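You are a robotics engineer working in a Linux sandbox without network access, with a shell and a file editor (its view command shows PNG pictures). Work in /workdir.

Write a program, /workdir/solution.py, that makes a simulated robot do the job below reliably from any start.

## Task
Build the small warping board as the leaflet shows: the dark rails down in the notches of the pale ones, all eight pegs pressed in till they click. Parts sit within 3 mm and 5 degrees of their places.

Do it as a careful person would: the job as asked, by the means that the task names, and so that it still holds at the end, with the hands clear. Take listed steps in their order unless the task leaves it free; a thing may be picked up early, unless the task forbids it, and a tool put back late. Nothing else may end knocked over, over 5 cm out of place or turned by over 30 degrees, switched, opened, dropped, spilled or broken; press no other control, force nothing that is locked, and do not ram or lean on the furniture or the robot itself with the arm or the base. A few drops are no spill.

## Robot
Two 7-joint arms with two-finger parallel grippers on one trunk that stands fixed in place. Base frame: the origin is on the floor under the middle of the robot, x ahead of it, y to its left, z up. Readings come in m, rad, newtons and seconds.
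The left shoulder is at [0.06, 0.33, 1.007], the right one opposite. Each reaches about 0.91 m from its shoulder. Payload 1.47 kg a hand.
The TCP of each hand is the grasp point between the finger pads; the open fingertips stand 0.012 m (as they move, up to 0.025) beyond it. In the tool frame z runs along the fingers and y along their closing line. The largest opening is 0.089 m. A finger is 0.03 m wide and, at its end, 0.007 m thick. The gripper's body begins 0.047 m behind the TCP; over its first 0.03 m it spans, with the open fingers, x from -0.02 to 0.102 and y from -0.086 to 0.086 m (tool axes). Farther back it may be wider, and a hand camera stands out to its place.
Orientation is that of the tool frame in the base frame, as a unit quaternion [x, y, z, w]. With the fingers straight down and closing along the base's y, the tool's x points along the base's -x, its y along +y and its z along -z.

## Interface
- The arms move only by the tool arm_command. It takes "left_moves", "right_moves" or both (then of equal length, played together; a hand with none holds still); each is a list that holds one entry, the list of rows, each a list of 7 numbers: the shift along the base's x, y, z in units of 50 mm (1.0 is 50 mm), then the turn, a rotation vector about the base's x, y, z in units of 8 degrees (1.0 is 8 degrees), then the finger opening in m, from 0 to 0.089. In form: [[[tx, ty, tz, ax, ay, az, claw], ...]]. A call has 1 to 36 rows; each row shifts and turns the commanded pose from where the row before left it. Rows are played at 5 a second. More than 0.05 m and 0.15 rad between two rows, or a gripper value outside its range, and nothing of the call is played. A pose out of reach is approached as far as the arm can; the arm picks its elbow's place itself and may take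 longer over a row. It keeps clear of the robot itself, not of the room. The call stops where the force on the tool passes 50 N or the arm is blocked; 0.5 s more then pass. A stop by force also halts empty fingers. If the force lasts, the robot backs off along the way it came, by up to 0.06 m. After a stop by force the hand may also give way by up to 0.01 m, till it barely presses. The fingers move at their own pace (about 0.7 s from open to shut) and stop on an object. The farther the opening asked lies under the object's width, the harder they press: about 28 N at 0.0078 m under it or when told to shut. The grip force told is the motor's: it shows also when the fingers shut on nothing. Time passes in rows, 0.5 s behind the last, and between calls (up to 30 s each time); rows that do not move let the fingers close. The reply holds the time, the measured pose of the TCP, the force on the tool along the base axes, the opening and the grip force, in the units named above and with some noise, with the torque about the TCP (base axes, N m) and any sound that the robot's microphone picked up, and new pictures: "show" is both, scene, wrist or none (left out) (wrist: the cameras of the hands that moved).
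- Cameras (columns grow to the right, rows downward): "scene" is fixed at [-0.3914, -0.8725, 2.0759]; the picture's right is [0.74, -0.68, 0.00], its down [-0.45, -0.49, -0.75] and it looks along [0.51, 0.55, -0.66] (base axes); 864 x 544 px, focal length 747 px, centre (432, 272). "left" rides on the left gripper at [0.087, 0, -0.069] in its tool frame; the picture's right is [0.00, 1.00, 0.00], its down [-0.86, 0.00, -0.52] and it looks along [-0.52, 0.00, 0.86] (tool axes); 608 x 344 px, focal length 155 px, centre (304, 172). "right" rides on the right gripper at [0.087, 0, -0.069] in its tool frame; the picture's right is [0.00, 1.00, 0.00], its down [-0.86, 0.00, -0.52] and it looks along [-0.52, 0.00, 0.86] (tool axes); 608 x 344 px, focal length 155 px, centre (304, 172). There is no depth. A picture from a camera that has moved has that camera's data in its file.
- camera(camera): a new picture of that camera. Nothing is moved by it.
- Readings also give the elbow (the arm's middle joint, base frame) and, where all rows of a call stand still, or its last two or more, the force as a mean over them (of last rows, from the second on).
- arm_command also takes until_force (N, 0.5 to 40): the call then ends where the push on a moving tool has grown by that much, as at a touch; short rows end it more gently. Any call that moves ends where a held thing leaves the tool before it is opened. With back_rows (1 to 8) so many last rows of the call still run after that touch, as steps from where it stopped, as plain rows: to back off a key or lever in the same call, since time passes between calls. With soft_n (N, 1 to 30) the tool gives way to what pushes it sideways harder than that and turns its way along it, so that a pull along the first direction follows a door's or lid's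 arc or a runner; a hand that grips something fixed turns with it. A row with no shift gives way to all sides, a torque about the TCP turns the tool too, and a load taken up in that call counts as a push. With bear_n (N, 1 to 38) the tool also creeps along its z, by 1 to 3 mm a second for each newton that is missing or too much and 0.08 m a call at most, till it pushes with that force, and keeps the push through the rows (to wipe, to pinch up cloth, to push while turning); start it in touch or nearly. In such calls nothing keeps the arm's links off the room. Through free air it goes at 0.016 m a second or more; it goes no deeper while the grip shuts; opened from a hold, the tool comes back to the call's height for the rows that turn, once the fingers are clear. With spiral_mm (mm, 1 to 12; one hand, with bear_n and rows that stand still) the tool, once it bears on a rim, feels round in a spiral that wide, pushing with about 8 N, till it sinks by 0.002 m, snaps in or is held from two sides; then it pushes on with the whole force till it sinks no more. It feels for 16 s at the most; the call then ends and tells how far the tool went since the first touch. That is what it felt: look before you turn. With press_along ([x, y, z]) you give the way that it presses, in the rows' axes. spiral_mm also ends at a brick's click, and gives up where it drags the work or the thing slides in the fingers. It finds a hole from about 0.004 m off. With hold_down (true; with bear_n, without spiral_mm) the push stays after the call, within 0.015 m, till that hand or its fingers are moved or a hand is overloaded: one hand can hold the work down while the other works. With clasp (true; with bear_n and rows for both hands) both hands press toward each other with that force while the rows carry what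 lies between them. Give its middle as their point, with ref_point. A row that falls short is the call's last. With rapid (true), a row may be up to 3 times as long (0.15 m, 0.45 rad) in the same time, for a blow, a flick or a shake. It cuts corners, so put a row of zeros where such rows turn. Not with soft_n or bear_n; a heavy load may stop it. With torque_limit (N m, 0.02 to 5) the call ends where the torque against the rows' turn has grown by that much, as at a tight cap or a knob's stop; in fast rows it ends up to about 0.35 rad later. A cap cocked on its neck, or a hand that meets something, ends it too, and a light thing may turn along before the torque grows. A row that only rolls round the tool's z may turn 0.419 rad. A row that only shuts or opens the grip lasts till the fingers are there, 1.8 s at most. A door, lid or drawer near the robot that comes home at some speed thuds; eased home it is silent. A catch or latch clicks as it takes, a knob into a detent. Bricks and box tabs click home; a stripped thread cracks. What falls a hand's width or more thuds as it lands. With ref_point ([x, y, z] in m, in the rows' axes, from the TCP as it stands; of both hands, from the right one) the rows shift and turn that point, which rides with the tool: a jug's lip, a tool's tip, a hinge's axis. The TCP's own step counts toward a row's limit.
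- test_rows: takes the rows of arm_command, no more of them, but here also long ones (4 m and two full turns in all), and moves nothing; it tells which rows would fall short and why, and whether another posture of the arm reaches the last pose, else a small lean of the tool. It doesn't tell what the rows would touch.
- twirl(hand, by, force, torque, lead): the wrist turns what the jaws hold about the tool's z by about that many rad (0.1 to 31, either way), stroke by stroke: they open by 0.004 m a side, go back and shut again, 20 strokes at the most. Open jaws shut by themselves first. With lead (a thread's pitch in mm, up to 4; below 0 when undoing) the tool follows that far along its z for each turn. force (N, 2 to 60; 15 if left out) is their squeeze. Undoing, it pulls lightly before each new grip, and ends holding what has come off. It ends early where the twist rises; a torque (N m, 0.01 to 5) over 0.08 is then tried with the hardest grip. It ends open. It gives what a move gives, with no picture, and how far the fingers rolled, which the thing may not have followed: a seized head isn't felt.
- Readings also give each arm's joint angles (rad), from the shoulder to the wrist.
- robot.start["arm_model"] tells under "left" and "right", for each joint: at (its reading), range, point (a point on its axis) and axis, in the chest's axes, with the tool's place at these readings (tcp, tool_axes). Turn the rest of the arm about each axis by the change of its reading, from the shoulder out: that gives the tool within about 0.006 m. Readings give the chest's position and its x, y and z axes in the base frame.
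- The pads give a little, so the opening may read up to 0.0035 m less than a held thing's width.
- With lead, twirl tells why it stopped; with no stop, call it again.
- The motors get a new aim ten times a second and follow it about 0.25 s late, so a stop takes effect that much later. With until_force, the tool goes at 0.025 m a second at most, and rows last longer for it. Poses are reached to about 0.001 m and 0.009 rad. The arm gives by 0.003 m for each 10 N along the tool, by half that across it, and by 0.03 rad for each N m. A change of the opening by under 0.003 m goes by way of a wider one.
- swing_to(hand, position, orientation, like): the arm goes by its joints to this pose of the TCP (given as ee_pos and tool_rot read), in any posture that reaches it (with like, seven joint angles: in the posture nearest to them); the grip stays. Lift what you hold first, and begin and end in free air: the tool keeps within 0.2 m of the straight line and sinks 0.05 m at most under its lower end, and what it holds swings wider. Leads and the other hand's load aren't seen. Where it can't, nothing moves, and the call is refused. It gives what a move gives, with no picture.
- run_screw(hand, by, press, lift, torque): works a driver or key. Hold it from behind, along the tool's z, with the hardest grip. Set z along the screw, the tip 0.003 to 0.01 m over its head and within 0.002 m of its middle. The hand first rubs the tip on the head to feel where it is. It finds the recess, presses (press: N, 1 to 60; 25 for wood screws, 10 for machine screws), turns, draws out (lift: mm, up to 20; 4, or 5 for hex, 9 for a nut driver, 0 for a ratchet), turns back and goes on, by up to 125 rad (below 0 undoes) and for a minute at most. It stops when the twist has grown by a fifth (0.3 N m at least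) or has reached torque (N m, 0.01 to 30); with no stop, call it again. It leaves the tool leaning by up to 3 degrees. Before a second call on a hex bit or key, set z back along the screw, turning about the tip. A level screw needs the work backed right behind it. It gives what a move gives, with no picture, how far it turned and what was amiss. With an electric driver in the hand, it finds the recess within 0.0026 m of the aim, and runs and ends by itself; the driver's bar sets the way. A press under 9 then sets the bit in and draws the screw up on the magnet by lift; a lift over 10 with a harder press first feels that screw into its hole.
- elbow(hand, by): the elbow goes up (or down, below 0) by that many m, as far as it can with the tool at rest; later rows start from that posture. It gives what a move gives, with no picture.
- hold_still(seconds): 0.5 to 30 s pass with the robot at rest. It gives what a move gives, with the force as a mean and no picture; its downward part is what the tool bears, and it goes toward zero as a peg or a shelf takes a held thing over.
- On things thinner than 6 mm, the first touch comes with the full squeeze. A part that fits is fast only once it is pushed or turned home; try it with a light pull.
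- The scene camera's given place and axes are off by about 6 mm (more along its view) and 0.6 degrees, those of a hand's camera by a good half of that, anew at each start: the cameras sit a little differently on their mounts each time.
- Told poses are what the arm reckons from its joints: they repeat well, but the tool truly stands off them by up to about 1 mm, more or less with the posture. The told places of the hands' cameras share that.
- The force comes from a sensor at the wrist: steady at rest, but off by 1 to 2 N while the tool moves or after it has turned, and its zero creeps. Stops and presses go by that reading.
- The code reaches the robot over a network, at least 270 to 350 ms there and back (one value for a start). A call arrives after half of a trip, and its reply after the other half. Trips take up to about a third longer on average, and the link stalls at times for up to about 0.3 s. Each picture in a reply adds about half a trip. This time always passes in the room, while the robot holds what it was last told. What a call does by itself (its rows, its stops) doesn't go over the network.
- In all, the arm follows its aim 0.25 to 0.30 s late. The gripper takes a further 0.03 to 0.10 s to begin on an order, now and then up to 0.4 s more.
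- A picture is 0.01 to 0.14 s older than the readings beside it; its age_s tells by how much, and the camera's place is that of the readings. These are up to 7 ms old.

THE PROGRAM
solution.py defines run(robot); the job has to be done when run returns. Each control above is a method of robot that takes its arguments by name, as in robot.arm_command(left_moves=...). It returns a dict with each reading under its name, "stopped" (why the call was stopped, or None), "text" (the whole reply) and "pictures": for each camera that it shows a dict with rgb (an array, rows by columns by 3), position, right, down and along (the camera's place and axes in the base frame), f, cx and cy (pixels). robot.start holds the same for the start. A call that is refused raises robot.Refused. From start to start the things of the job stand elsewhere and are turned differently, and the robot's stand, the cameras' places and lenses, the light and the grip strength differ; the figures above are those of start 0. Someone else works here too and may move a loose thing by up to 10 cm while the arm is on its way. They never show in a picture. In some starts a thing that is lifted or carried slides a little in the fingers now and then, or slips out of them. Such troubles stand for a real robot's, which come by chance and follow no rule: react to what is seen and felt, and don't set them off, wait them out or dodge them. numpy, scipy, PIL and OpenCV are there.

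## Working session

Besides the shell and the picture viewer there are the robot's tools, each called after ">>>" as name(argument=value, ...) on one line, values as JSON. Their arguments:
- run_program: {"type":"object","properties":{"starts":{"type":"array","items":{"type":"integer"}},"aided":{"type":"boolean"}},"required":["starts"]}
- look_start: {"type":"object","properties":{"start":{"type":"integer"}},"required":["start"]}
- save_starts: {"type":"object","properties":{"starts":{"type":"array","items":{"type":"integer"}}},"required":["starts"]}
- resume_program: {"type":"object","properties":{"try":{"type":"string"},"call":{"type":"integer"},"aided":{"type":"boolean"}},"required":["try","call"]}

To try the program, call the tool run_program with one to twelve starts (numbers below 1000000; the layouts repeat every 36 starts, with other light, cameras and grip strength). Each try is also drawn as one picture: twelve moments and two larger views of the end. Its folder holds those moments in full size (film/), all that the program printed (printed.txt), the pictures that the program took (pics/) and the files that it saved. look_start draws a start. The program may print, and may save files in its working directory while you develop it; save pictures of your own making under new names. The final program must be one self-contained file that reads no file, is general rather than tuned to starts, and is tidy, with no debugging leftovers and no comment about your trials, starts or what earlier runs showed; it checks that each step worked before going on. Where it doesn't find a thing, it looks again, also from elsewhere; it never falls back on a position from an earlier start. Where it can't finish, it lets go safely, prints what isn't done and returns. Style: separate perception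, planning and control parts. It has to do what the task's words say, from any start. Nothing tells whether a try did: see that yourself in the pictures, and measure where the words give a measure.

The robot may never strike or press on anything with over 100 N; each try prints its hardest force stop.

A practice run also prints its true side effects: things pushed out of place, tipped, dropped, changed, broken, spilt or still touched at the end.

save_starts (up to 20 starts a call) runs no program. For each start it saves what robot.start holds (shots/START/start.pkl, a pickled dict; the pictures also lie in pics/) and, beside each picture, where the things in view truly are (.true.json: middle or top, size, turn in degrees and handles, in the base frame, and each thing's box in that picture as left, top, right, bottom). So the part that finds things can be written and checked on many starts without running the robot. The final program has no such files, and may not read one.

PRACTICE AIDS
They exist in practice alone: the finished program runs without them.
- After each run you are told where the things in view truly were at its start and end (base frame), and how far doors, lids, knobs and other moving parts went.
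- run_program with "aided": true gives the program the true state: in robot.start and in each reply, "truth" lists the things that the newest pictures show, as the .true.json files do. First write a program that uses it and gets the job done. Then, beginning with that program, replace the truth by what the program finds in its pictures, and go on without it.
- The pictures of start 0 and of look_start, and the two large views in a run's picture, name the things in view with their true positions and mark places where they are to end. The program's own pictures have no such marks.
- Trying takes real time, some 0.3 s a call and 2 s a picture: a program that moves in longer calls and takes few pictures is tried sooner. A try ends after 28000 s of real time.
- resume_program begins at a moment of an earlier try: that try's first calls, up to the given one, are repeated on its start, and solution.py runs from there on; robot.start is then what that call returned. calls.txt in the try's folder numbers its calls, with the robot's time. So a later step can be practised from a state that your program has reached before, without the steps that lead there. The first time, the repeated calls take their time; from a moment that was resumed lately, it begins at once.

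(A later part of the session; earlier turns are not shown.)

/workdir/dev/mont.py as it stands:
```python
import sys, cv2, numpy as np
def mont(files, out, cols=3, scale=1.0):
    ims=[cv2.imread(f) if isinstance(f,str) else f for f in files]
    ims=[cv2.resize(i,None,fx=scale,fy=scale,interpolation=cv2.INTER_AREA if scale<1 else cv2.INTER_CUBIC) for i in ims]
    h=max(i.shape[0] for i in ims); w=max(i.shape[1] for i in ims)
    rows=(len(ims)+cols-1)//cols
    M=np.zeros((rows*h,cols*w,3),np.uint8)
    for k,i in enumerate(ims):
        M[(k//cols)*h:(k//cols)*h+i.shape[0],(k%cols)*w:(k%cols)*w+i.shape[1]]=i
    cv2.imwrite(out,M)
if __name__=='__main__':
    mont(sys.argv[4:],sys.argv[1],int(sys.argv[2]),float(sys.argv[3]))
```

```bash
cd /workdir/dev; cat src/20_vision.py src/90_debug.py; cat exp5.py; cat z4.py z3.py dr.sh lg.sh f.sh
```

```text
# =============================================================================
# Perception: colours, fitting the shapes to pictures, and finding things
# =============================================================================

WOOD_HUES = {"dark": (0.25, 0.475), "peg": (0.475, 0.625), "pale": (0.60, 1.10)}
GAMMA = 2.2
WRIST_FROM_ROW = 0.80  # share of a hand picture's height below which the wrist hides the room


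Calibration = namedtuple("Calibration", "mount zoom shift", defaults=(Pose(), 1.0, np.zeros(2)))


class View:
    """A hand camera's picture, balanced so that the table is white."""

    def __init__(self, hand, picture, tool, calibration, table_z):
        axes = np.stack([picture["right"], picture["down"], picture["along"]], 1)
        self.hand = hand
        self.told_camera = Pose(picture["position"], Rotation.from_matrix(axes).as_matrix())
        self.told_tool = self.tool = tool
        self.told_focal, self.told_centre = picture["f"], np.array([picture["cx"], picture["cy"]]) - 0.5
        self.camera = self.told_camera @ calibration.mount
        self.focal, self.centre = self.told_focal * calibration.zoom, self.told_centre + calibration.shift
        self.image = np.asarray(picture["rgb"], np.float32)
        self.image = self.image / self._table_colour(table_z)
        self.looks_like = self._classify()

    def calibration(self):
        """How the camera differs from its told data, as far as fits have found out."""
        told_mount = self.told_tool.inverse() @ self.told_camera
        return Calibration((self.tool @ told_mount).inverse() @ self.camera,
                           self.focal / self.told_focal, self.centre - self.told_centre)

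    def _table_colour(self, table_z):
        x, y = np.meshgrid(*(np.linspace(-0.2, 0.2, 40) + c for c in self.tool.p[:2]))
        pixels, seen = self.project(np.stack([x, y, np.full_like(x, table_z)], -1))
        colours = self.sample(self.image, pixels)[seen] if seen.sum() > 100 else self.image.reshape(-1, 3)
        return np.median(colours[colours[:, 2] >= np.percentile(colours[:, 2], 65)], 0)

    def _classify(self):
        red, green, blue = np.moveaxis(cv2.GaussianBlur(self.image, (0, 0), 0.6), 2, 0)
        chroma = red - blue
        saturation = chroma / (red + 0.05)
        hue = (green - blue) / np.maximum(chroma, 0.02)
        wood = ramp(saturation, 0.12, 0.32) * ramp(chroma, 0.09, 0.17)
        maps = {kind: wood * ramp(hue, low - 0.025, low + 0.025) * ramp(hue, high + 0.025, high - 0.025)
                for kind, (low, high) in WOOD_HUES.items()}
        maps["stand"] = ramp(saturation, 0.08, 0.0) * ramp(green, 0.78, 0.62) * ramp(green, 0.12, 0.2)
        maps["table"] = ramp(np.abs(saturation), 0.2, 0.1) * ramp(green, 0.65, 0.8)
        maps["black"] = ramp(red, 0.30, 0.22) * ramp(chroma, 0.09, 0.05)
        maps["wood"] = ramp(saturation, 0.06, 0.34) * ramp(chroma, 0.04, 0.14)
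        return {name: values.astype(np.float32) for name, values in maps.items()}

    def project(self, points):
        """Pixels of the points, and whether they lie in the usable part of the picture."""
        local = self.camera.local(points)
        pixels = self.centre + self.focal * local[..., :2] / np.maximum(local[..., 2:], 0.01)
        rows, columns = self.image.shape[:2]
        inside = (pixels > 2).all(-1) & (pixels < (columns - 3, rows * WRIST_FROM_ROW)).all(-1)
        return pixels, inside & (local[..., 2] > 0.02)

    def silhouettes(self, bodies):
        """A mask of the pixels on and beside the bodies."""
        mask = np.zeros(self.image.shape[:2], np.uint8)
        for body in bodies:
            cv2.fillConvexPoly(mask, cv2.convexHull(self.project(body.corners())[0].astype(np.int32)), 1)
        return cv2.dilate(mask, np.ones((7, 7)))

    def rays(self, pixels):
        flat = (pixels - self.centre) / self.focal
        return unit(np.concatenate([flat, np.ones_like(flat[..., :1])], -1) @ self.camera.R.T)

    @staticmethod
    def sample(image, pixels):
        """Values at a two-dimensional array of pixels."""
        return cv2.remap(image, pixels.astype(np.float32), None, cv2.INTER_LINEAR,
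                         borderMode=cv2.BORDER_REPLICATE)


def ray_depths(body, origin, rays):
    """How far each ray goes before it meets the body (inf if it misses)."""
    start, rays = body.pose.local(origin), rays @ body.pose.R + 1e-12
    if body.kind != "peg":
        cuts = (BOXES[body.kind][:, :, None, :] - start) / rays
        enter, leave = cuts.min(1).max(-1), cuts.max(1).min(-1)
    else:
        radius, low, high = np.array(PEG_CYLINDERS).T[:, :, None]
        a, b = (rays[:, :2] ** 2).sum(1), rays[:, :2] @ start[:2]
        root = np.sqrt(np.maximum(b ** 2 - a * (start[:2] @ start[:2] - radius ** 2), 0))
        caps = np.sort([(low - start[2]) / rays[:, 2], (high - start[2]) / rays[:, 2]], 0)
        enter, leave = np.maximum((-b - root) / a, caps[0]), np.minimum((-b + root) / a, caps[1])
    return np.where((enter < leave) & (enter > 0), enter, np.inf).min(0)


def trace(view, pixels, scene):
    """For each pixel the depth and the index of the nearest body of the scene (-1: none)."""
    rays = view.rays(pixels.reshape(-1, 2))
    depths = np.array([ray_depths(body, view.camera.p, rays) for body in scene])
    nearest = np.where(np.isfinite(depths.min(0)), depths.argmin(0), -1)
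    return depths.min(0).reshape(pixels.shape[:-1]), nearest.reshape(pixels.shape[:-1])


def line_samples(a, b, spacing=0.004):
    """Rows of (point, tangent) along an edge, leaving out its ends."""
    a, b = np.array(a, float), np.array(b, float)
    length = np.linalg.norm(b - a)
    shares = np.linspace(0.003 / length, 1 - 0.003 / length, max(2, int(length / spacing)))
    return np.hstack([a + np.outer(shares, b - a), np.tile(unit(b - a), (len(shares), 1))])


def circle_samples(centre, radius, count=20):
    outward = np.array([heading(a) for a in np.arange(count) * 2 * np.pi / count])
    return np.hstack([np.array(centre) + radius * outward, np.cross(UP, outward)])


def prism_samples(outline, width):
    edges = [line_samples((x, -width / 2, z), (x, width / 2, z), 0.003) for x, z in outline]
    for (x0, z0), (x1, z1) in zip(outline, np.roll(outline, 1, 0)):
        edges += [line_samples((x0, y, z0), (x1, y, z1)) for y in (-width / 2, width / 2)]
    return np.vstack(edges)


EDGES = {kind: prism_samples(rail_outline(kind), RAIL_WIDTH) for kind in RAIL_LENGTH}
EDGES["stand"] = prism_samples(np.array([(-1, -1), (1, -1), (1, 1), (-1, 1)]) * STAND_SIZE[::2] / 2,
                               STAND_SIZE[1])
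RIMS = {kind: np.vstack([circle_samples(hole, HOLE_RADIUS) for hole in rail_holes(kind)])
        for kind in RAIL_LENGTH}


def peg_edges(eye):
    """A peg's rims, and its outline as seen from a point in its own frame."""
    edges = []
    for radius, low, high in PEG_CYLINDERS:
        edges += [circle_samples(z * UP, radius, 28) for z in (low, high)]
        spread = np.arccos(min(radius / max(np.linalg.norm(eye[:2]), 1e-6), 1))
        for side in (radius * heading(bearing(eye) + sign * spread) for sign in (-1, 1)):
            edges.append(line_samples(side + low * UP, side + high * UP))
    return np.vstack(edges)


Edges = namedtuple("Edges", "points pixels normals is_rim crosswise on_wood")


def visible_edges(view, body, scene):
    """The points of a body's outline and hole rims that should stand out, with outward normals."""
    edges = peg_edges(body.pose.local(view.camera.p)) if body.kind == "peg" else EDGES[body.kind]
    samples = np.vstack([edges, RIMS.get(body.kind, np.empty((0, 6)))])
    is_rim = np.arange(len(samples)) >= len(edges)
    points = body.pose(samples[:, :3])
    pixels, usable = view.project(points)
    tangents = unit(view.project(body.pose(samples[:, :3] + 1e-4 * samples[:, 3:]))[0] - pixels)
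    usable &= np.abs((view.rays(pixels) @ body.pose.R * samples[:, 3:]).sum(1)) < 0.96
    normals = tangents[:, ::-1] * (1, -1)
    steps = np.array([-2.5, -0.15, 0, 0.15, 2.5])
    depths, owners = trace(view, pixels[:, None] + steps[:, None] * normals[:, None], scene)
    distances = np.linalg.norm(points - view.camera.p, axis=1)
    alike = np.array([other.kind == body.kind for other in scene] + [False])[owners]
    hidden = (depths < distances[:, None] - 0.001) & (owners != scene.index(body))
    usable &= ~hidden.any(1) & (depths[:, 2] > distances - 0.001)
    forward = alike[:, :2].all(1) & ~alike[:, 3:].any(1)
    backward = alike[:, 3:].all(1) & ~alike[:, :2].any(1)
    normals[backward & ~is_rim] *= -1
    usable &= np.where(is_rim, view.focal * HOLE_RADIUS / distances > 2.5, forward | backward)
    crosswise = np.abs(samples[:, 5 if body.kind == "peg" else 3]) < 0.7
    on_wood = np.array([other.kind not in (body.kind, "stand") for other in scene] + [False])[owners].any(1)
    return Edges(*(values[usable] for values in (points, pixels, normals, is_rim, crosswise, on_wood)))


def find_edges(view, kind, edges, span):
    """How many pixels along its normal each edge truly lies; whether it shows; whether fingers hide it."""
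    steps = np.arange(-span - 3, span + 3.25, 0.5)
    across = edges.pixels[:, None] + steps[:, None] * edges.normals[:, None]
    colour = view.sample(view.image, across)
    chroma = colour[..., 0] - colour[..., 2]
    likeness = np.select([edges.is_rim[:, None], edges.on_wood[:, None] | (kind == "stand")],
                         [chroma / np.maximum(chroma.max(1, keepdims=True), 0.15),
                          view.sample(view.looks_like[kind], across)],
                         view.sample(view.looks_like["wood"], across))
    drop = cv2.filter2D(likeness, -1, np.array([[1, 1, 1, 1, 0, -1, -1, -1, -1]]) / 4)
    best = 6 + (drop * (1 - 0.3 * (steps / span) ** 2))[:, 6:-6].argmax(1)
    rows, window = np.arange(len(best))[:, None], best[:, None] + np.arange(-5, 6)
    near = colour[rows, window] ** GAMMA
    contrast = near[:, :2].mean(1) - near[:, -2:].mean(1)
    slope = np.maximum(np.einsum("nsc,nc->ns", near[:, :-2] - near[:, 2:], contrast), 0)
    weight = np.maximum(slope - 0.4 * slope.max(1, keepdims=True), 0) + 1e-9
    offsets = (weight * steps[window[:, 1:-1]]).sum(1) / weight.sum(1)
    black = view.sample(view.looks_like["black"], across)[rows, window] > 0.5
    covered = np.where(edges.is_rim, black[:, 0], black.any(1))
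    return offsets, (drop[rows[:, 0], best] > 0.3) & ~covered, covered


Matches = namedtuple("Matches", "view body points targets normals found crosswise")


def match_edges(view, body, scene, span):
    """Pairs points on the body (in its own frame) with the pixels where their edges show."""
    edges = visible_edges(view, body, scene)
    if len(edges.points) < 8:
        return None
    offsets, found, covered = find_edges(view, body.kind, edges, span)
    columns = (body.pose.local(edges.points), edges.pixels + offsets[:, None] * edges.normals,
               edges.normals, found, edges.crosswise)
    return Matches(view, body, *(values[~covered] for values in columns))


def misfits(matches):
    """The points, their distances in pixels from their edges, and those distances' gradients."""
    view, points = matches.view, matches.body.pose(matches.points)
    pixels = view.project(points)[0]
    inward = -((pixels - view.centre) * matches.normals).sum(1, keepdims=True)
    gradients = np.hstack([view.focal * matches.normals, inward]) / view.camera.local(points)[:, 2:]
    return points, ((pixels - matches.targets) * matches.normals).sum(1), gradients @ view.camera.R.T


class Freedom:
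    """A rigid motion that a fit may choose, with the likely size of its three shifts and turns.

    It moves bodies about a frame, or cameras about their own frames. A camera's
    hand goes along with it unless the freedom is that of its mount.
    """

    def __init__(self, spread, bodies=(), frame=None, views=(), mount=False):
        self.spread = np.array(spread, float)
        self.bodies, self.frame, self.views, self.mount = list(bodies), frame, list(views), mount
        self.used = np.zeros(6)

    def _effect(self, frame, points, gradients):
        moments = np.cross(points - frame.p, gradients)
        return np.hstack([gradients @ frame.R, moments @ frame.R]) * self.spread

    def jacobian(self, matches, points, gradients):
        result = np.zeros((len(points), 6))
        if matches.body in self.bodies:
            result += self._effect(self.frame, points, gradients)
        if matches.view in self.views:
            result -= self._effect(matches.view.camera, points, gradients)
        return result

    def apply(self, step):
        self.used += step
        shift, turn = np.split(step * self.spread, 2)

        def moved(pose, frame):
            return pose.turned(frame.R @ turn, frame.p).shifted(frame.R @ shift)

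        for body in self.bodies:
            body.pose = moved(body.pose, self.frame)
        if self.bodies:
            self.frame = self.frame.shifted(self.frame.R @ shift)
        for view in self.views:
            if not self.mount:
                view.tool = moved(view.tool, view.camera)
            view.camera = moved(view.camera, view.camera)


class LensFreedom(Freedom):
    """The freedom of a camera's focal length and picture centre."""

    def __init__(self, views):
        super().__init__([0.004, 0.3, 0.3, 0, 0, 0], views=views)

    def jacobian(self, matches, points, gradients):
        result = np.zeros((len(points), 6))
        if matches.view in self.views:
            result[:, 0] = ((matches.targets - matches.view.centre) * matches.normals).sum(1)
            result[:, 1:3] = matches.normals
        return result * self.spread

    def apply(self, step):
        self.used += step
        for view in self.views:
            view.focal *= 1 + step[0] * self.spread[0]
            view.centre = view.centre + (step * self.spread)[1:3]


def sliding(bodies, shift=0.005, turn=0.05):
    """The freedom of things that lie on the table and move as one with the first."""
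    return Freedom([shift, shift, 0, 0, 0, turn], bodies, Pose(bodies[0].bar.p))


def tumbling(body):
    """The freedom of a thing that may lie in any way."""
    return Freedom([0.01, 0.01, 0.005, 0.05 * (body.kind != "peg"), 0.08, 0.15], [body], body.bar)


def arm_play(view, held=()):
    """The freedom of a hand to stand slightly off the pose that its arm tells."""
    return Freedom([0.0004] * 3 + [0.001] * 3, held, view.camera, [view])


class Agreement:
    """How well a body's edges lie on those in the pictures."""

    def __init__(self, matched, tolerance):
        nothing = [np.zeros(0, bool)]
        good = np.concatenate([m.found & (np.abs(misfits(m)[1]) < tolerance) for m in matched] + nothing)
        crosswise = np.concatenate([m.crosswise for m in matched] + nothing)
        self.expected, self.count = len(good), int(good.sum())
        self.share = self.count / max(self.expected, 1)
        if crosswise.sum() >= 10:  # only ends and holes show a shift along the body's length
            self.share = min(self.share, 1.3 * good[crosswise].mean())


def fit(views, bodies, scene, freedoms, spans=(6, 3, 2)):
    """Uses the freedoms to lay the bodies' edges on those in the views; gives each one's agreement."""
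    for span in spans:
        matched = [m for view in views for body in bodies if (m := match_edges(view, body, scene, span))]
        for tolerance in (span / 2, span / 3, span / 5) if freedoms else ():
            normal = np.eye(6 * len(freedoms))
            pull = np.concatenate([freedom.used for freedom in freedoms])
            for matches in matched:
                points, errors, gradients = misfits(matches)
                jacobian = np.hstack([f.jacobian(matches, points, gradients) for f in freedoms])
                weighted = jacobian.T * 3 * matches.found / (1 + (errors / tolerance) ** 2)
                normal += weighted @ jacobian
                pull += weighted @ errors
            for freedom, step in zip(freedoms, -np.linalg.solve(normal, pull).reshape(-1, 6)):
                freedom.apply(step)
    return {body: Agreement([m for m in matched if m.body is body], 0.4 * span) for body in bodies}


class TopMap:
    """A grid over the space before the robot, for laying pictures out as if seen from above."""

    CELL = 0.0025
    X, Y = np.meshgrid(np.arange(0.35, 1.15, CELL), np.arange(-0.8, 0.8, CELL), indexing="ij")

    @classmethod
    def points(cls, z):
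        return np.stack([cls.X, cls.Y, np.full_like(cls.X, z)], -1)

    @classmethod
    def layer(cls, views, name, z, known=()):
        """How much each cell at height z looks like `name` where neither fingers nor known bodies hide it."""
        least, total, count = np.ones_like(cls.X), np.zeros_like(cls.X), np.zeros_like(cls.X)
        for view in views:
            pixels, seen = view.project(cls.points(z))
            seen &= view.sample(view.looks_like["black"] + view.silhouettes(known), pixels) < 0.5
            values = view.sample(view.looks_like[name], pixels)
            least = np.where(seen, np.minimum(least, values), least)
            total += seen * values
            count += seen
        return ((count > 0) * (least + total / np.maximum(count, 1)) / 2).astype(np.float32)

    @classmethod
    def bars(cls, layer, length, width, count, step=5 * DEG):
        """The best (score, x, y, yaw) of bars of that size which stand out in a layer."""
        reach = int((np.hypot(length, width) / 2 + 0.02) / cls.CELL)
        x, y = np.mgrid[-reach:reach + 1, -reach:reach + 1] * cls.CELL

        def inside(x, y, yaw, margin):
            c, s = np.cos(yaw), np.sin(yaw)
            return (np.abs(c * x + s * y) < length / 2 + margin) & (np.abs(c * y - s * x) < width / 2 + margin)

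        yaws, scores = np.arange(0, np.pi, step), []
        for yaw in yaws:
            bar, border = inside(x, y, yaw, 0), inside(x, y, yaw, 0.014) & ~inside(x, y, yaw, 0.002)
            scores.append(cv2.filter2D(layer, -1, bar / bar.sum() - 0.5 * border / border.sum(),
                                       borderType=cv2.BORDER_CONSTANT))
        score, best_yaw, found = np.max(scores, 0), yaws[np.argmax(scores, 0)], []
        for _ in range(count):
            cell = np.unravel_index(score.argmax(), score.shape)
            found.append((float(score[cell]), cls.X[cell], cls.Y[cell], best_yaw[cell]))
            score[inside(cls.X - cls.X[cell], cls.Y - cls.Y[cell], best_yaw[cell], 0.005)] = -1
        return found




# ---- development recorder (not part of the final program) ----
import pickle as _pk, traceback as _tb, time as _tm
np.set_printoptions(precision=1, suppress=True, linewidth=250)
_LOG = []; _REC = []; _ST = {'t': 0, 'n': 0, 'truth': None}
_CAP = 1800
def _log(*a): _LOG.append(f"[{_ST['n']} {_ST['t']}] " + ' '.join(str(x) for x in a))
class _Proxy:
    def __init__(s, r): s._r = r; s.start = r.start; s.Refused = r.Refused; _REC.append(('start', {}, {**r.start, 'pictures': dict(r.start.get('pictures', {}))}))
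    def __getattr__(s, n):
        def call(**kw):
            r = getattr(s._r, n)(**kw); _REC.append((n, kw, {**r, 'pictures': dict(r.get('pictures', {}))}))
            _ST['n'] += 1; _ST['t'] = r.get('time', _ST['t'])
            if _ST['t'] > _CAP and not _ST.get('capped'): _ST['capped'] = 1; raise RuntimeError('time cap')
            if r.get('truth'): _ST['truth'] = r['truth']
            if r.get('stopped') and 'as much as was asked' not in r['stopped'] and 'sank and bears' not in r['stopped']: _log('STOPPED', r['stopped'])
            if r.get('heard'): _log('heard', r['heard'])
            ex = {k: v for k, v in r.items() if not k.startswith(('left_', 'right_', 'stopped in row', 'chest', 'left joints', 'right joints')) and k not in ('stopped', 'text', 'time', 'truth', 'pictures', 'heard')}
            if ex and n != 'elbow': _log('EXTRA', ex)
            return r
        return call
def _ps(p): return f"{p.p*1000}y{p.yaw/DEG:.1f}"
def _ts(p): return f"{p.p*1000}y{tool_yaw(p)/DEG:.0f}l{np.arcsin(p.R[2,0])/DEG:.0f}"
def _fmt(x):
    if isinstance(x, Pose): return _ts(x) if x.R[2, 2] < -0.2 else _ps(x)
    if isinstance(x, Body): return x.kind + (_ps(x.pose) if x.kind != 'peg' else f"{x.pose.p*1000}ax{x.pose.R[:,2]*10}")
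    if isinstance(x, Arm): return x.hand
    if isinstance(x, tuple) and hasattr(x, '_fields'): return type(x).__name__ + '(' + ' '.join(_fmt(v) for v in x) + ')'
    if isinstance(x, (list, tuple)): return '[' + ' '.join(_fmt(v) for v in x) + ']'
    if isinstance(x, np.ndarray): return str(x * 1000).replace('\n', '')
    if isinstance(x, float): return f'{x:.4f}'
    return str(x) if not isinstance(x, View) else 'V'
def _wrap(cls, name, before=None, after=None):
    if not hasattr(cls, name): return
    f = getattr(cls, name)
    def g(self, *a, **k):
        c = before(self, *a, **k) if before else None
        t = _tm.process_time(); r = f(self, *a, **k); _ST['dt'] = _tm.process_time() - t
        if after: after(self, r, c, *a, **k)
        return r
    setattr(cls, name, g)
_fit = fit
def fit(*a, **k):
    _ST['ag'] = _fit(*a, **k); return _ST['ag']
def _force(a): return np.array(a.reply.get(f"{a.hand}_mean force", a.reply[f"{a.hand}_force"]))
def _terr(x):
    T = _ST['truth']; T = T.get('things', T) if isinstance(T, dict) else T
    d = [x.bar.p - t['centre'] for t in T or [] if x.kind in t['name'] and (x.kind == 'stand') == ('stand' in t['name'])]
    return min(d, key=np.linalg.norm) * 1000 if d else None
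def _after_track(b, r, old, views, *a, **k):
    held = b.load.body if b.load else None
    s = ' '.join(f"{x.kind[:2]}{'*' if x is held else ''}{int(g.share*100)}/{g.expected}" for x, g in _ST['ag'].items() if g.expected or x is held)
    _log(f"  track {_ST['dt']:.1f}s", s, 'gone', _fmt(r[1]) if r[1] else '')
    if b.load and old:
        d = old.pose.inverse() @ b.load.pose
        _log('  load moved', held.kind, d.p * 1000, 'deg', rotation_vector(d.R) / DEG, 'in tool', b.load.pose.p * 1000, 'err', _terr(held), 'seen', held in r[0])
    if not b.fastened:
        A, B = b.of_kind('pale'); j = A.pose.local(joints('pale', B.pose)); j = j[np.argsort(j[:, 0])]
        if abs(abs(j[0, 1]) - .144) < .01 and abs(j[0, 2]) < .001: _log('  pales: shear %.2f spacing %.2f %.2f' % (j[:, 0].mean() * 1000, *(np.abs(j[:, 1]) * 1000 - 144)))
_wrap(Bench, 'track', lambda b, *a, **k: b.load, _after_track)
_wrap(Bench, 'level_off', lambda b, x, t: None if b.lies_flat(x) else _log('  level_off', x.kind, (x.bar([(-BAR_SIZE[x.kind][0] / 3, 0, 0), (BAR_SIZE[x.kind][0] / 3, 0, 0)])[:, 2] - b.table_z - BAR_SIZE[x.kind][2] / 2) * 1000))
for _c, _ns in ((Planner, 'next_step'), (Bench, 'discover calibrate')):
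    for _n in _ns.split(): _wrap(_c, _n, None, lambda s, r, c, *a, _n=_n, **k: _log(_n, f"{_ST['dt']:.1f}s", _fmt(r)))
_wrap(Bench, 'search', None, lambda b, r, c, v, x, **k: _log('search', f"{_ST['dt']:.1f}s", r, _fmt(x), 'in', x.holder and x.holder.kind, 'err', _terr(x)))
_wrap(Bench, 'measure_surroundings', None, lambda b, r, c, *a: _log('table', round(b.table_z, 4), _fmt(b.table_limits), _fmt(b.leaflet), 'err', *[_terr(x) for x in b.rails]))
_wrap(Arm, 'feel', None, lambda a, r, c, *g, **k: _log('  feel' + 'WAY' * (len(g) > 1), r, 'off', (a.pose.p - g[-1].p) * 1000, 'F', _force(a)))
_wrap(Arm, 'push', None, lambda a, r, c, *g, **k: None if k.get('pace', 0) > .006 else _log('  push off', (a.pose.p - g[-1].p) * 1000, 'z %.1f' % (a.pose.p[2] * 1000), 'F', _force(a)))
_wrap(Arm, 'feel_round', lambda a, *x, **k: a.pose.p, lambda a, r, c, *g, **k: _log('  press', g, k, 'went', (a.pose.p - c) * 1000, 'z %.1f' % (a.pose.p[2] * 1000), 'F', _force(a)))
_wrap(Arm, 'raise_elbow', lambda a: (a.joints[2], a.reply[a.hand + '_elbow'], a.told.p), lambda a, r, c: c[0] != a.joints[2] and _log('  elbow', a.hand, c[0], c[1], '->', a.joints[2], a.reply[a.hand + '_elbow'], (a.told.p - c[2]) * 1000))
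_wrap(Arm, 'settle', lambda *a, **k: _ST['n'], lambda a, r, c, goal, pts, *x, **k: _log('  settle', _ST['n'] - c, _fmt(a.pose(pts) - goal(pts))))
_wrap(Job, 'seat', None, lambda j, r, c, *a: _log('SEAT', r))
_wrap(Job, 'gauge', lambda j, *a: j.bench.load.pose, lambda j, r, c, a, *x: _log('  gauge', c.local(j.bench.load.pose.p) * 1000, 'err', _terr(Body('peg', a.pose @ j.bench.load.pose))))
_wrap(Job, 'take_stock', lambda *a, **k: _log('TAKE STOCK'))
_si = Setback.__init__
def _sinit(s, *a):
    _si(s, *a); _log('SETBACK', *a); _ST['sb'] = _ST.get('sb', 0) + 1
    if _ST['sb'] == 12: raise RuntimeError('too many setbacks')
Setback.__init__ = _sinit
_run = run
def run(robot):
    try: _run(_Proxy(robot))
    except Exception: _log(_tb.format_exc()); print('CRASH', _tb.format_exc().splitlines()[-1])
    finally:
        if not getattr(robot, 'start', {}).get('replay'):
            open('log.txt', 'w').write('\n'.join(_LOG) + '\n'); _pk.dump(_REC, open('rec.pkl', 'wb'))

_CAP = 2500
_g0 = Job.gauge; _p0 = Arm._play
def _gauge(self, arm, hole, seated):
    g = _ST.setdefault('g', np.random.default_rng(int(abs(self.bench.rails[0].pose.p[0]) * 1e7)))
    todo = _ST.setdefault('todo', set(g.choice(8, 3, replace=False).tolist()))
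    if len(self.bench.fastened) in todo: todo.remove(len(self.bench.fastened)); _ST['drop'] = True
    return _g0(self, arm, hole, seated)
def _play(self, rows, *a, **k):
    if _ST.pop('drop', False):
        n = int(_ST['g'].integers(1, len(rows))); _log('DROP at', n, len(rows)); self.held_width = None; self.opening = .03
        _p0(self, rows[:n] + [r[:6] + [.03] for r in rows[n:n + 2]]); self._aim = self.told; _ST['sb'] = 0
        raise Setback('dropped')
    return _p0(self, rows, *a, **k)
Job.gauge = _gauge; Arm._play = _play
import pickle,sys,numpy as np,re
from scipy.spatial.transform import Rotation as R
np.set_printoptions(precision=2,suppress=True,linewidth=200)
for a in sys.argv[1:]:
    run,*cs=a.split(':'); rec=pickle.load(open(f'/workdir/runs/{run}/rec.pkl','rb'))
    for c in cs:
        lo,hi=(map(int,c.split('-')) if '-' in c else (int(c),int(c)))
        for i in range(lo,hi+1):
            n,kw,r=rec[i]; h=kw.get('hand') or ('left' if 'left_moves' in kw else 'right'); M=R.from_quat(r[h+'_tool_rot']).as_matrix()
            t=[l for l in r['text'].split('\n') if re.search('reach|stopped|limit|joints',l)]
            print(run[4:],i,h[0],len(kw.get(h+'_moves',[[]])[0]),np.array(r[h+'_ee_pos'])*1000//1,'y%.0f l%.0f'%((np.degrees(np.arctan2(M[1,1],M[0,1]))+270)%360-180,np.degrees(np.arcsin(M[2,0]))),np.array(r[h+'_joint angles']),r[h+'_finger_gap'],' '.join(t)[:130])
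print(np.array(rec[0][2]['arm_model']['right']['range']).T)
from state import *
run,call=sys.argv[1],int(sys.argv[2])
folder='/workdir/runs/'+run; S=module(folder+'/solution.py'); rec=pickle.load(open(folder+'/rec.pkl','rb')); F=Fake(rec,call); ims=[]
def before(b,views,body,**k):
    if F.i!=call or ims: return
    old=body.pose; scene=b.bodies+[body]
    for guess,holder in b._guesses(views,body):
        if holder: continue
        body.pose=guess; S.fit(views,[body],scene,[S.sliding([body],.02,.1)],(8,4)); r=S.fit(views,[body],scene,[S.tumbling(body)])[body]
        print(S._fmt(S.Body('peg',guess)),'->',S._fmt(body),r.count,r.expected,round(r.share,2),b._can_lie(body),S._terr(body))
    body.pose=old
    for v in views: ims.append(draw(S,v,b.bodies,2)[:560,280:920])
    for z in (.0085,): 
        L=S.TopMap.layer(views,'peg',b.table_z+z); print(S.TopMap.bars(L,.093,.017,4)); ims.append(cv2.cvtColor((L[::-1,::-1]*255).astype('u1'),cv2.COLOR_GRAY2BGR))
S._wrap(S.Bench,'search',before)
try: S.run(F)
except End: pass
mont(ims,'a.png',2)
#!/bin/bash
# one line for each drop: the steps until the peg is in
for f in /workdir/runs/$1/log.txt; do python3 - $f <<'P'
import sys,re
f=sys.argv[1]; out=f.split('/')[-2]+' '+open(f.replace('log.txt','printed.txt')).read().strip().split('\n')[-1][:12]; on=False
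for l in open(f):
    w=l.split()
    if len(w)<3: continue
    if w[2]=='DROP' or 'slipped out' in l: on=True; out+='\n   '+w[0][1:]+('' if w[2]=='DROP' else ' slip')
    elif w[2]=='SETBACK' and 'dropped' not in l: out+=f" [{w[0][1:]}:{' '.join(w[3:])[:45]}]"
    elif w[2]=='STOPPED' and 'left the tool' not in l or 'leant' in l or 'Error' in l: out+=f" !{w[0][1:]}"
    elif on and w[2]=='search': out+=' ?' if w[4]=='False' else ''
    elif on and w[2]=='next_step':
        k=w[4].split('(')[0]; out+=' '+k+(w[0][1:] if k in('Drag','Slide','None') else ''); on=k!='Press'
print(out)
P
done
#!/bin/bash
# short log:  lg.sh GLOB
for f in /workdir/runs/$1/log.txt; do echo "== $(basename $(dirname $f)) $(tail -1 $f | cut -d' ' -f1,2) snaps $(grep -c 'heard snap' $f) steps $(grep -c next_step $f) $(grep ' table ' $f | tail -1 | cut -d' ' -f4)"; grep -h "SETBACK\|SEAT False\|STOPPED\|Error\|heard\|out of reach" $f | grep -v "heard snap$" | cut -c1-150; done
#!/bin/bash
cut -c1-${W:-200} /workdir/runs/$1/log.txt | grep -v "${X:-elbow}" | awk -v a=$2 -v b=$3 '{n=substr($1,2)+0} n>=a&&n<=b'
```

```bash
cd /workdir/dev; ./dr.sh '024*'; cat state.py | head -60; cat t_drop.py; cat drop.sh
```

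```text
024_start0 Not done: 1 
   161 ? ? ? ? Insert Press [222:the fingertips did not meet a peg] [268:the right arm does not reach its goal]
   376 ? Drag390 [392:a peg is not where it was] Carry Drag409 [411:a peg is not where it was] Insert [423:a peg does not find its hole] ? ? ? ? ? ? Insert Press
024_start13 Not done: 1 
   169 Insert Press [199:the right arm was stopped in row 1 (right han]
   219 Insert Insert Insert Insert Insert Insert None318 None322 None324
024_start17 Not done: 1 
   77 slip Carry Insert Press
   200 Carry Insert Press
   253 Drag265 Drag278 Carry [293:a peg is not where it was] Insert None318 None322 None324
024_start2 Done: the ra
   128 Insert Press
   196 Insert Insert Insert Insert Insert
   268 Slide279 Drag288 Drag303 Drag317 Carry Insert [347:a peg does not find its hole] Insert Press
024_start21 Done: the ra
   152 Carry Insert Press
   219 Carry Insert Insert Insert Insert Insert
   302 Slide314 Carry Insert
   345 slip Carry Insert None380 None385
024_start25 Done: the ra [30:a pale rail is not where it was]
   153 Insert
   173 slip Insert [202:a pale rail is not where it was] Insert [223:the right arm does not reach its goal] Insert [244:the right arm does not reach its goal] Insert [265:the right arm does not reach its goal] Insert [285:the right arm does not reach its goal] Insert [304:the right arm does not reach its goal] Carry Insert Press [347:the left arm was stopped in row 1 (left hand)]
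   401 Drag414 Insert Insert Press
   474 Insert Insert Press
024_start28 Done: the ra
   177 Insert [196:the right arm does not reach its goal] Insert [217:the right arm does not reach its goal] Insert [244:a peg does not find its hole] Carry Insert Press
   294 Carry Insert Press
   392 Drag403 Carry Insert !432 !432 [432:the left arm was stopped in row 22 (left hand] Insert Press
024_start33 Done: the ra
   45 slip Carry
   58 slip Carry Carry Carry Insert Insert
   179 Insert Insert Press
   234 Insert [260:the left arm does not reach its goal] Insert Press
   351 Drag365 [371:the fingertips did not meet a peg] Drag379 Slide395 [404:a pale rail is not where it was] Drag409 Insert Slide439 [448:a pale rail is not where it was] Insert Press
024_start5 Done: the ra
   120 Insert Press
   161 Drag174 Insert Insert Press
   266 Carry Insert [301:the left arm does not reach its goal] Insert Press [336:the fingertips did not meet a peg]
024_start8 Done: the ra [26:a pale rail is not where it was]
   208 Drag219 [224:the fingertips did not meet a peg] Drag233 Carry Insert [271:the right arm does not reach its goal] Insert Insert
   309 Drag321 [323:a peg is not where it was] Drag327 Drag342 Drag357 Drag374 Carry Insert [410:the right arm does not reach its goal] Insert Insert Press
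   470 Insert Press
# replays a run up to a call and gives its Job
from replay import *
def state(run,call,code=None):
    folder='/workdir/runs/'+run
    S=module(code or folder+'/solution.py'); rec=pickle.load(open(folder+'/rec.pkl','rb')); F=Fake(rec,call); J=[]
    S._wrap(S.Job,'__init__',None,lambda j,*a:J.append(j))
    try: S.run(F)
    except End: pass
    return S,J[0]
def dump(job,path):
    b=job.bench; al=b.rails+[b.stand]+b.pegs
    pickle.dump(dict(poses=[(x.pose.p,x.pose.R,al.index(x.holder) if x.holder else None) for x in al],z=b.table_z,lim=b.table_limits,
      leaf=b.leaflet and (b.leaflet.pose.p,b.leaflet.half_size),frame=[al.index(x) for x in b.frame],fast=[al.index(x) for x in b.fastened]),open(path,'wb'))
def restore(S,path):
    d=pickle.load(open(path,'rb')); b=S.Bench(); al=b.rails+[b.stand]+b.pegs
    for x,(p,R,h) in zip(al,d['poses']): x.pose=S.Pose(p,R); x.holder=None if h is None else al[h]
    b.table_z=d['z']; b.table_limits=d['lim']; b.leaflet=d['leaf'] and S.Area(S.Pose(d['leaf'][0]),d['leaf'][1]); b.frame=[al[i] for i in d['frame']]; b.fastened=[al[i] for i in d['fast']]
    return b
# a peg is dropped on its way and rolls; can the planner get it back?
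from t_plan import *
import pickle,cv2
from state import restore
_R={}
def case(seed):
    g=np.random.default_rng(seed); s=seed%36
    sn=pickle.load(open(f'snap/{s}.pkl','rb')); d,i,seat=sn[g.integers(len(sn))]
    pickle.dump(d,open(f'/tmp/sn{seed}.pkl','wb')); b=restore(S,f'/tmp/sn{seed}.pkl')
    if s not in _R: _R[s]=Reach(load(s)[0])
    P=Planner(b,_R[s]); r=b.pegs[i]; sp=true_space(b,[r]); p0=r.pose.p
    def free(p): return P.margin_on_table(footprint('peg',p))>-.005 and sp.body_clearance('peg',p)>0.0002 and not any(box_distance(o.pose.local((p@BAR['peg']).p)[None],BOUNDS[o.kind][None])<0 for o in b.rails+[b.stand]) and p.p[0]<b.leaflet.pose.p[0]-.08
    while True:
        u=g.uniform(); p=lying_pose('peg',u*p0+(1-u)*seat+g.normal(0,.04,3),g.uniform(0,7),.74)
        if free(p): break
    way=(p@BAR['peg']).R[:,1]*g.choice([-1,1])*.002
    for _ in range(int(g.exponential(30))):
        if not free(p.shifted(way)): break
        p=p.shifted(way)
    r.pose=p; r.holder=None
    return b,P,r
def true_space(b,without):
    lf=b.leaflet; b.leaflet=Area(lf.pose.shifted((.012,0,0)),lf.half_size-(0,.035)); sp=Space(b,without); b.leaflet=lf; return sp
def picture(b,r,text):
    im=np.full((250,420,3),255,'u1'); px=lambda q:np.stack([(.55-q[:,1])*500,(.97-q[:,0])*500],1).astype('i4')
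    cv2.line(im,*map(tuple,px(np.array([(b.table_limits[0,0],-1),(b.table_limits[0,0],1)])).tolist()),(0,0,0))
    lf=b.leaflet; cv2.polylines(im,[px(lf.pose(np.array([(-1,-1,0),(1,-1,0),(1,1,0),(-1,1,0)])*(*lf.half_size,0)))],True,(255,0,0))
    for x in b.bodies: cv2.fillConvexPoly(im,cv2.convexHull(px(x.corners())),(0,0,255) if x is r else dict(pale=(120,200,230),dark=(50,80,130),stand=(150,150,150),peg=(0,100,0))[x.kind])
    cv2.putText(im,text,(4,14),0,.45,(0,0,0)); return im
def fuzz(seed,verbose=False):
    b,P,r=case(seed); out=[]; t0=time.time(); ims=[picture(b,r,str(seed))]; tm=0
    for k in range(16):
        t=time.time(); st=P.next_step(); tm=max(tm,time.time()-t)
        if verbose: print(S._fmt(st))
        if st is None or (st.body is not r and st.body.kind=='peg'): out.append('NONE'); break
        if isinstance(st,Drag):
            h=st.shift*(1,1,0); L=np.linalg.norm(h); roll=st.shift[2]<0; st=st._replace(shift=h/L*(np.random.uniform(.009,.017) if roll else L-.005))
            gr=b.group_of(st.body); sp=true_space(b,gr); n=int(np.linalg.norm(st.shift)/.002); room=lambda sh:min(sp.body_clearance(x.kind,x.pose.shifted(sh)) for x in gr)
            for i in range(n):
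                if room(st.shift/n)<-.002: break
                b.relocate(st.body,st.body.pose.shifted(st.shift/n))
            out.append(f'D{"r" if roll else "a"}'+(f'{2*i+2}/{2*n}' if i+1<n else ''))
        elif isinstance(st,Slide): b.relocate(st.body,st.body.pose.shifted(st.shift)); out.append(f'S{st.shift[0]*1000:.0f},{st.shift[1]*1000:.0f}')
        elif isinstance(st,Carry): r.pose=st.target; out.append('park')
        else: r.pose,r.holder=Pose(st.hole.seat),st.hole.holder; out.append('in'+r.holder.kind[0]); b.fastened+=[r]*(r.holder is not b.stand); out.append(type(P.next_step()).__name__ if P.open_holes() else 'end'); break
        ims.append(picture(b,r,out[-1]))
    print(seed,'ok' if r.holder else 'BAD',' '.join(out),f'{tm:.0f}s',flush=True)
    if not r.holder: cv2.imwrite(f'bad/{seed:03d}.png',ims[0])
    return ims
if __name__=='__main__':
    if len(sys.argv)==2:
        from mont import mont; mont(fuzz(int(sys.argv[1]),True),'a.png',3)
    elif sys.argv[1]=='l':
        for s in sys.argv[2:]: fuzz(int(s))
    else:
        for s in range(*map(int,sys.argv[1:])): fuzz(s)
#!/bin/bash
export OMP_NUM_THREADS=1; ./build.sh; rm -rf bad; mkdir bad; python t_drop.py 0 ${1:-200} 2 > d0.txt & python t_drop.py 1 ${1:-200} 2 > d1.txt; wait
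cat d0.txt d1.txt | sort -n > d.txt; echo ok $(grep -c ' ok ' d.txt) drags $(grep ' ok ' d.txt | grep -c ' D') parks $(grep ' ok ' d.txt | grep -c park) slowest $(awk '{print $NF+0}' d.txt | sort -n | tail -3); grep BAD d.txt; python mont.py a.png 4 0.8 $(ls bad/*.png | head -20)
```

```bash
cd /workdir/dev; export OMP_NUM_THREADS=1; W=260 ./f.sh 024_start13 190 226; echo; W=260 ./f.sh 024_start17 250 324 | grep -v "  track\|push off"
```

```text
[190 423.0]   feel True off [ 0.   0.3 12. ] F [-0.2 -0.2  0.8]
[191 424.2]   gauge [ 0.   0.  -0.1] err [0.  0.3 0.6]
[192 426.1]   track 0.3s pa84/69 pa91/35 da95/130 pe*76/34 gone 
[192 426.1]   load moved peg [ 0.7 -0.9 -0.5] deg [-0.1 -0.7 -0. ] in tool [20.4  0.9 56.8] err [ 0.9 -0.2 -1.2] seen True
[192 426.1]   pales: shear -0.05 spacing 0.44 0.38
[194 430.1]   feel False off [0.2 0.  1.2] F [-1.3 -0.1  3.8]
[196 433.7] next_step 0.0s Press(peg[ 574.6 -155.   742.1]ax[ 0.  0. 10.] right [  0.    0.  117.5]y19l0)
[199 438.0] STOPPED stopped in row 1 (right hand): the held thing left the tool; the commanded pose is now the measured one
[199 438.0] SETBACK the right arm was stopped in row 1 (right hand): the held thing left the tool; the commanded pose is now the measured one
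[199 438.0] TAKE STOCK
[205 449.1]   track 0.4s pa88/312 pa97/316 da89/239 da97/249 st94/257 pe95/47 pe84/58 pe80/31 pe94/58 pe49/48 pe97/86 pe95/62 pe60/111 gone 
[205 449.1]   pales: shear -0.07 spacing 0.37 0.36
[205 449.1] next_step 0.0s Press(peg[ 573.4 -156.1  742.1]ax[ 0.  0. 10.] right [  0.    0.  117.5]y19l0)
[208 455.7]   track 0.3s pa99/201 pa92/42 da97/93 da98/75 pe23/58 gone 
[208 455.7]   pales: shear -0.10 spacing 0.32 0.36
[210 459.3]   feel True off [ 0.3  0.2 13.2] F [0.4 0.4 0.2]
[211 461.1] heard snap
[211 461.1]   push off [2.8 1.6 9. ] z 859.4 F [ 0.7  1.1 10.5]
[212 464.0]   push off [-0.9 -0.6  0. ] z 884.9 F [ 0.2  0.3 -0.2]
[212 464.0] next_step 0.3s Insert(peg[593.2 235.2 747.1]ax[ 0.  0. 10.] right [ 1.6 -1.9 80.4]y130l25 Hole(dark[ 646.4 -157.1  750.1]y-0.6 0.0720 0))
[215 470.8]   track 0.3s pa98/96 da100/101 st89/95 pe98/52 pe98/52 pe96/58 pe93/59 pe97/36 pe80/30 pe80/42 gone 
[217 475.5]   feel False off [ 0.9 -0.2 -0.5] F [-0.1 -0.2  0.1]
[219 478.6] DROP at 17 18
[220 483.3] SETBACK dropped
[222 486.7] TAKE STOCK

[251 607.0]   feel False off [-0.6  0.1  0.1] F [ 0.3  0.4 -0.1]
[253 610.4] DROP at 17 18
[254 615.2] SETBACK dropped
[256 618.9] TAKE STOCK
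[265 639.9] search 2.8s True peg[764.5 -71.4 749.3]ax[ 6.4 -7.7 -0.1] in None err [-0.6  1.  -0.1]
[265 639.9]   level_off peg [0.6 1.3]
[265 639.9] next_step 0.5s Drag(peg[764.5 -71.4 748.1]ax[ 6.4 -7.7 -0. ] right [36.6 -7.  29.7]y-61.7 [-23.  -19.3  -4. ])
[268 651.2]   feel True off [1.2 2.  7.4] F [-0.1 -0.4  0.8]
[270 656.0] TAKE STOCK
[278 674.8] search 3.0s True peg[754.1 -80.6 748.5]ax[ 6.4 -7.7  0. ] in None err [-0.   0.7 -0.4]
[278 674.8]   level_off peg [0.9 0.6]
[278 674.8] next_step 0.3s Drag(peg[754.3 -80.5 748.1]ax[ 6.4 -7.7 -0. ] right [36.6 -7.  57.7]y-61.7 [-23.  -19.2  -4. ])
[281 685.7]   feel True off [1.4 1.4 7.6] F [-0.1  0.3  1. ]
[283 690.5] TAKE STOCK
[291 709.3] search 3.2s True peg[743.  -90.2 748.5]ax[ 6.4 -7.7 -0.1] in None err [-0.2  0.1  0.2]
[291 709.3]   level_off peg [0.1 0.4]
[291 709.3] next_step 1.8s Carry(peg[743.2 -90.1 748.1]ax[ 6.4 -7.7  0. ] right [21.8  0.  61.5]y0.0 [ 731.4 -284.3  748.1]y0.0 False)
[293 720.9] SETBACK a peg is not where it was
[293 720.9] TAKE STOCK
[303 743.1] search 3.1s True peg[746.7 -29.8 750.1]ax[ 3.4 -9.4 -0.3] in None err [ 0.6  0.5 -0.3]
[303 743.1]   level_off peg [-0.2  1.7]
[303 743.1] next_step 2.3s Insert(peg[684.5 261.2 746.6]ax[ 0.  0. 10.] left [-1.1 -2.3 80.4]y65l25 Hole(pale[ 702.8 -109.   749.6]y-91.5 -0.0380 0))
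[307 762.2]   feel False off [-0.4 -0.2 -0.8] F [0.4 0.3 0.3]
[311 773.6]   feel True off [-0.5 -0.1 11.8] F [0.2 0.  0.6]
[312 775.0]   gauge [0.  0.  0.2] err [-0.1  0.4 -0.8]
[313 776.9]   load moved peg [-0.1 -1.2 -0.5] deg [-1.   0.4  0. ] in tool [-32.4   0.3  73.2] err [-0.4  0.6 -0.6] seen True
[315 781.0]   feel True off [ 0.1  0.  11.3] F [-0.8  0.5 -0.1]
[316 788.7] heard snap
[316 788.7] EXTRA {'the left tool went since the first touch': [0.0003, -0.0001, -0.006]}
[316 788.7]   press (4,) {} went [  0.4  -0.1 -15.5] z 821.4 F [-1.4  1.   6.7]
[318 792.0] next_step 1.9s None
[318 792.0] TAKE STOCK
[322 802.3] next_step 2.1s None
[322 802.3] TAKE STOCK
[324 807.9] next_step 2.4s None
```

```bash
cd /workdir/dev; export OMP_NUM_THREADS=1; W=220 ./f.sh 024_start0 205 240| grep -v "push off"; echo; W=220 ./f.sh 024_start5 318 352 | grep -v "push off"; python z4.py 024_start13:194-199 024_start25:343-347
```

```text
[205 493.2]   track 0.3s pa88/162 pa28/71 da100/45 da97/133 st90/109 pe90/66 pe84/66 pe100/47 pe83/30 pe95/66 pe80/41 pe78/14 pe12/57 gone 
[207 498.0]   feel False off [-0.3  0.6 -0.4] F [-0.1  0.   0.2]
[211 507.7]   feel True off [-0.1 -0.4 22. ] F [0.1 0.  1.2]
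[212 509.1]   gauge [  0.  -0. -10.] err [ 0.   0.1 -9.8]
[213 511.2]   track 0.3s pa87/185 pa90/120 da84/108 da98/156 st94/136 pe88/17 pe*57/40 pe100/21 pe47/36 pe0/33 gone 
[213 511.2]   load moved peg [ 3.1 -4.9  0.4] deg [-3.  -2.3 -0. ] in tool [-27.6  -0.2  85.9] err [-2.9  0.6 -9.4] seen True
[215 516.2]   feel True off [0.2 0.2 3.4] F [ 0.5 -0.1  0.5]
[217 519.5] heard thud, thud
[217 519.5] next_step 0.1s Press(peg[604.7 -14.1 742.2]ax[ 0.  0. 10.] left [  0.    0.  117.5]y-32l0)
[219 523.7]   track 0.2s pa89/187 pa80/198 da67/80 da82/155 st97/152 pe100/10 pe76/17 pe0/58 pe97/41 pe86/52 gone 
[221 527.8]   feel False off [-0.2 -0.3 -0.3] F [ 0.  -0.2 -0.1]
[222 529.7] SETBACK the fingertips did not meet a peg
[222 529.7] TAKE STOCK
[226 537.8]   track 0.4s pa99/302 pa66/315 da93/220 da95/239 st82/246 pe98/57 pe87/56 pe96/57 pe98/55 pe95/74 pe78/111 pe48/152 gone 
[232 551.5]   track 0.5s pa99/533 pa81/584 da76/369 da99/352 st89/276 pe100/15 pe70/145 gone 
[232 551.5] search 3.1s True peg[630.1 -17.9 773.4]ax[ 1.  -9.5 -2.9] in None err [-0.3 -0.1  1.8]
[232 551.5]   level_off peg [ 2.  20.3]
[232 551.5]   track 0.6s pa99/533 pa83/572 da79/356 da99/352 st89/276 pe100/15 pe79/231 pe70/145 gone 
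[232 551.5] search 2.7s False peg[894.1 194.2 757.3]ax[ -0.1 -10.    0.3] in None err [144.4 160.7 -30.5]
[237 571.9]   level_off peg [ 0.9 18.3]
[237 571.9]   track 0.6s pa83/530 pa93/290 da94/323 da81/222 st95/287 pe100/11 pe83/31 pe89/19 pe84/25 pe75/229 pe95/49 pe49/171 gone 
[237 571.9] search 2.9s False peg[894.1 194.2 757.3]ax[ -0.1 -10.    0.3] in None err [144.4 160.7 -30.5]
[240 583.6]   track 0.6s pa98/440 pa68/218 da94/189 da96/351 st89/319 pe92/80 pe86/99 pe22/9 pe94/118 pe62/8 pe91/112 pe90/20 gone 
[240 583.6] search 2.5s False peg[894.1 194.2 757.3]ax[ -0.1 -10.    0.3] in None err [144.4 160.7 -30.5]

[319 795.0]   feel False off [-0.5 -0.1 -0.1] F [0.2 0.6 0. ]
[323 806.9]   feel True off [ 0.   0.5 11.5] F [ 0.  -0.1  0.6]
[324 808.3]   gauge [-0.   0.   0.5] err [ 0.2  0.7 -0. ]
[325 811.5]   track 0.4s pa87/179 pa99/104 da29/51 da93/63 st93/111 pe*73/30 pe100/49 pe100/48 pe50/49 pe39/58 pe70/49 gone 
[325 811.5]   load moved peg [-18.1  -0.4   2.4] deg [-0.1 13.6  0. ] in tool [19.1  0.1 86.3] err [5.2 6.4 0.2] seen True
[327 817.2]   feel True off [ 0.8  0.4 12. ] F [0.4 0.6 1.1]
[328 837.9] EXTRA {'the left tool went since the first touch': [-0.0048, 0.0033, -0.0499]}
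[328 837.9]   press (4,) {} went [ -5.1   2.7 -50.4] z 794.1 F [0.7 1.7 8. ]
[330 841.1] next_step 0.1s Press(peg[726.6  29.1 742. ]ax[ 0.  0. 10.] left [  6.5  -3.  120.3]y-24l15)
[333 849.8]   track 0.3s pa91/161 pa97/106 da98/97 da96/53 st100/108 pe0/50 pe61/57 pe83/18 pe40/5 pe80/42 pe85/54 pe84/57 gone 
[335 854.0]   feel False off [0.4 0.2 0. ] F [ 0.4 -0.1  0.1]
[336 855.9] SETBACK the fingertips did not meet a peg
[336 855.9] TAKE STOCK
[340 864.0]   track 0.4s pa99/291 pa96/264 da98/206 da93/207 st92/313 pe97/84 pe81/112 pe98/98 pe80/110 pe86/102 pe93/106 pe94/112 gone 
[344 874.8]   track 0.6s pa90/548 pa96/331 da98/301 da77/175 st99/314 pe93/43 pe74/139 pe91/56 pe83/112 pe90/169 pe77/172 gone 
[344 874.8] search 3.5s True peg[647.7  -7.1 749.3]ax[ 3.8  9.3 -0.1] in None err [ 0.4 -0.1 -0.3]
[344 874.8]   level_off peg [-0.3  0.5]
[344 874.8]   track 0.9s pa91/546 pa96/329 da98/301 da81/166 st100/314 pe97/161 pe93/43 pe74/139 pe96/56 pe83/112 pe90/169 pe83/172 gone 
[344 874.8] next_step 2.3s Carry(peg[647.9  -7.1 748.5]ax[3.8 9.3 0. ] left [17.8  0.  51.5]y90.0 [631.7 189.4 748.5]y0.0 False)
[346 887.6]   track 0.2s pa95/147 pa98/106 da100/9 da93/78 st91/23 pe85/80 pe0/2 pe88/35 pe50/29 gone 
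[348 892.3]   feel False off [-0.2  0.  -0.1] F [ 0.  -0.1 -0.2]
[350 899.4]   track 0.2s pa96/95 da85/57 st92/116 pe*64/57 pe100/33 pe100/30 pe39/59 gone 
[350 899.4]   load moved peg [ 0.6 -0.2  0. ] deg [ 0.  -0.7  0. ] in tool [51.4 -0.2 17.5] err [ 1.5 -0.8  0. ] seen True
[352 903.4]   feel False off [-0.1  0.1  0.2] F [-0.3  0.1 -0.2]
start13 194 r 5 [ 581. -137.  804.] y66 l-39 [ 0.97  1.14 -0.84  1.1   0.26  1.62 -0.89] 0.0168 right joints allow a turn about the tool's z of: [4.189, -2.443]
start13 195 r 1 [ 581. -137.  804.] y67 l-39 [ 0.97  1.14 -0.84  1.11  0.26  1.62 -0.89] 0.0276 right joints allow a turn about the tool's z of: [4.189, -2.443]
start13 196 r 5 [ 582. -137.  859.] y66 l-39 [ 0.97  1.07 -0.85  1.07  0.21  1.71 -0.91] 0.0276 right joints allow a turn about the tool's z of: [4.363, -2.443]
start13 197 r 1 [ 582. -137.  859.] y67 l-39 [ 0.97  1.07 -0.85  1.07  0.21  1.71 -0.91] 0.0 right joints allow a turn about the tool's z of: [4.363, -2.443]
start13 198 r 0 [ 581. -137.  859.] y67 l-39 [ 0.74  0.93 -0.38  1.07 -0.14  1.7  -0.72] 0.0 right hand out of reach, approached as far as the arm can: row 1
start13 199 r 13 [ 581. -137.  859.] y67 l-39 [ 0.74  0.93 -0.38  1.07 -0.14  1.71 -0.72] 0.0 right joints allow a turn about the tool's z of: [4.189, -2.443] stopped in row 1 (right hand): the held thing left the tool; the 
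start25 343 l 1 [580. 159. 802.] y-53 l-39 [ 0.18  1.09  0.55  0.98 -0.69  1.85 -0.25] 0.0276 left joints allow a turn about the tool's z of: [2.967, -3.491]
start25 344 l 5 [580. 159. 858.] y-53 l-39 [ 0.2   1.02  0.55  0.93 -0.66  1.95 -0.29] 0.0276 left joints allow a turn about the tool's z of: [2.793, -3.491]
start25 345 l 1 [580. 159. 858.] y-53 l-39 [ 0.2   1.02  0.55  0.93 -0.66  1.95 -0.29] 0.0 left joints allow a turn about the tool's z of: [2.793, -3.491]
start25 346 l 0 [580. 159. 857.] y-53 l-39 [ 0.28  0.99  0.36  0.94 -0.54  1.91 -0.34] 0.0 left hand out of reach, approached as far as the arm can: row 1
start25 347 l 12 [580. 159. 857.] y-53 l-39 [ 0.28  0.98  0.36  0.94 -0.54  1.91 -0.34] 0.0 left joints allow a turn about the tool's z of: [2.793, -3.665] stopped in row 1 (left hand): the held thing left the tool; the co
[[-3.05 -2.02 -3.05 -0.05 -3.05 -1.66 -3.05]
 [ 3.05  2.06  3.05  3.16  3.05  3.11  3.05]]
```

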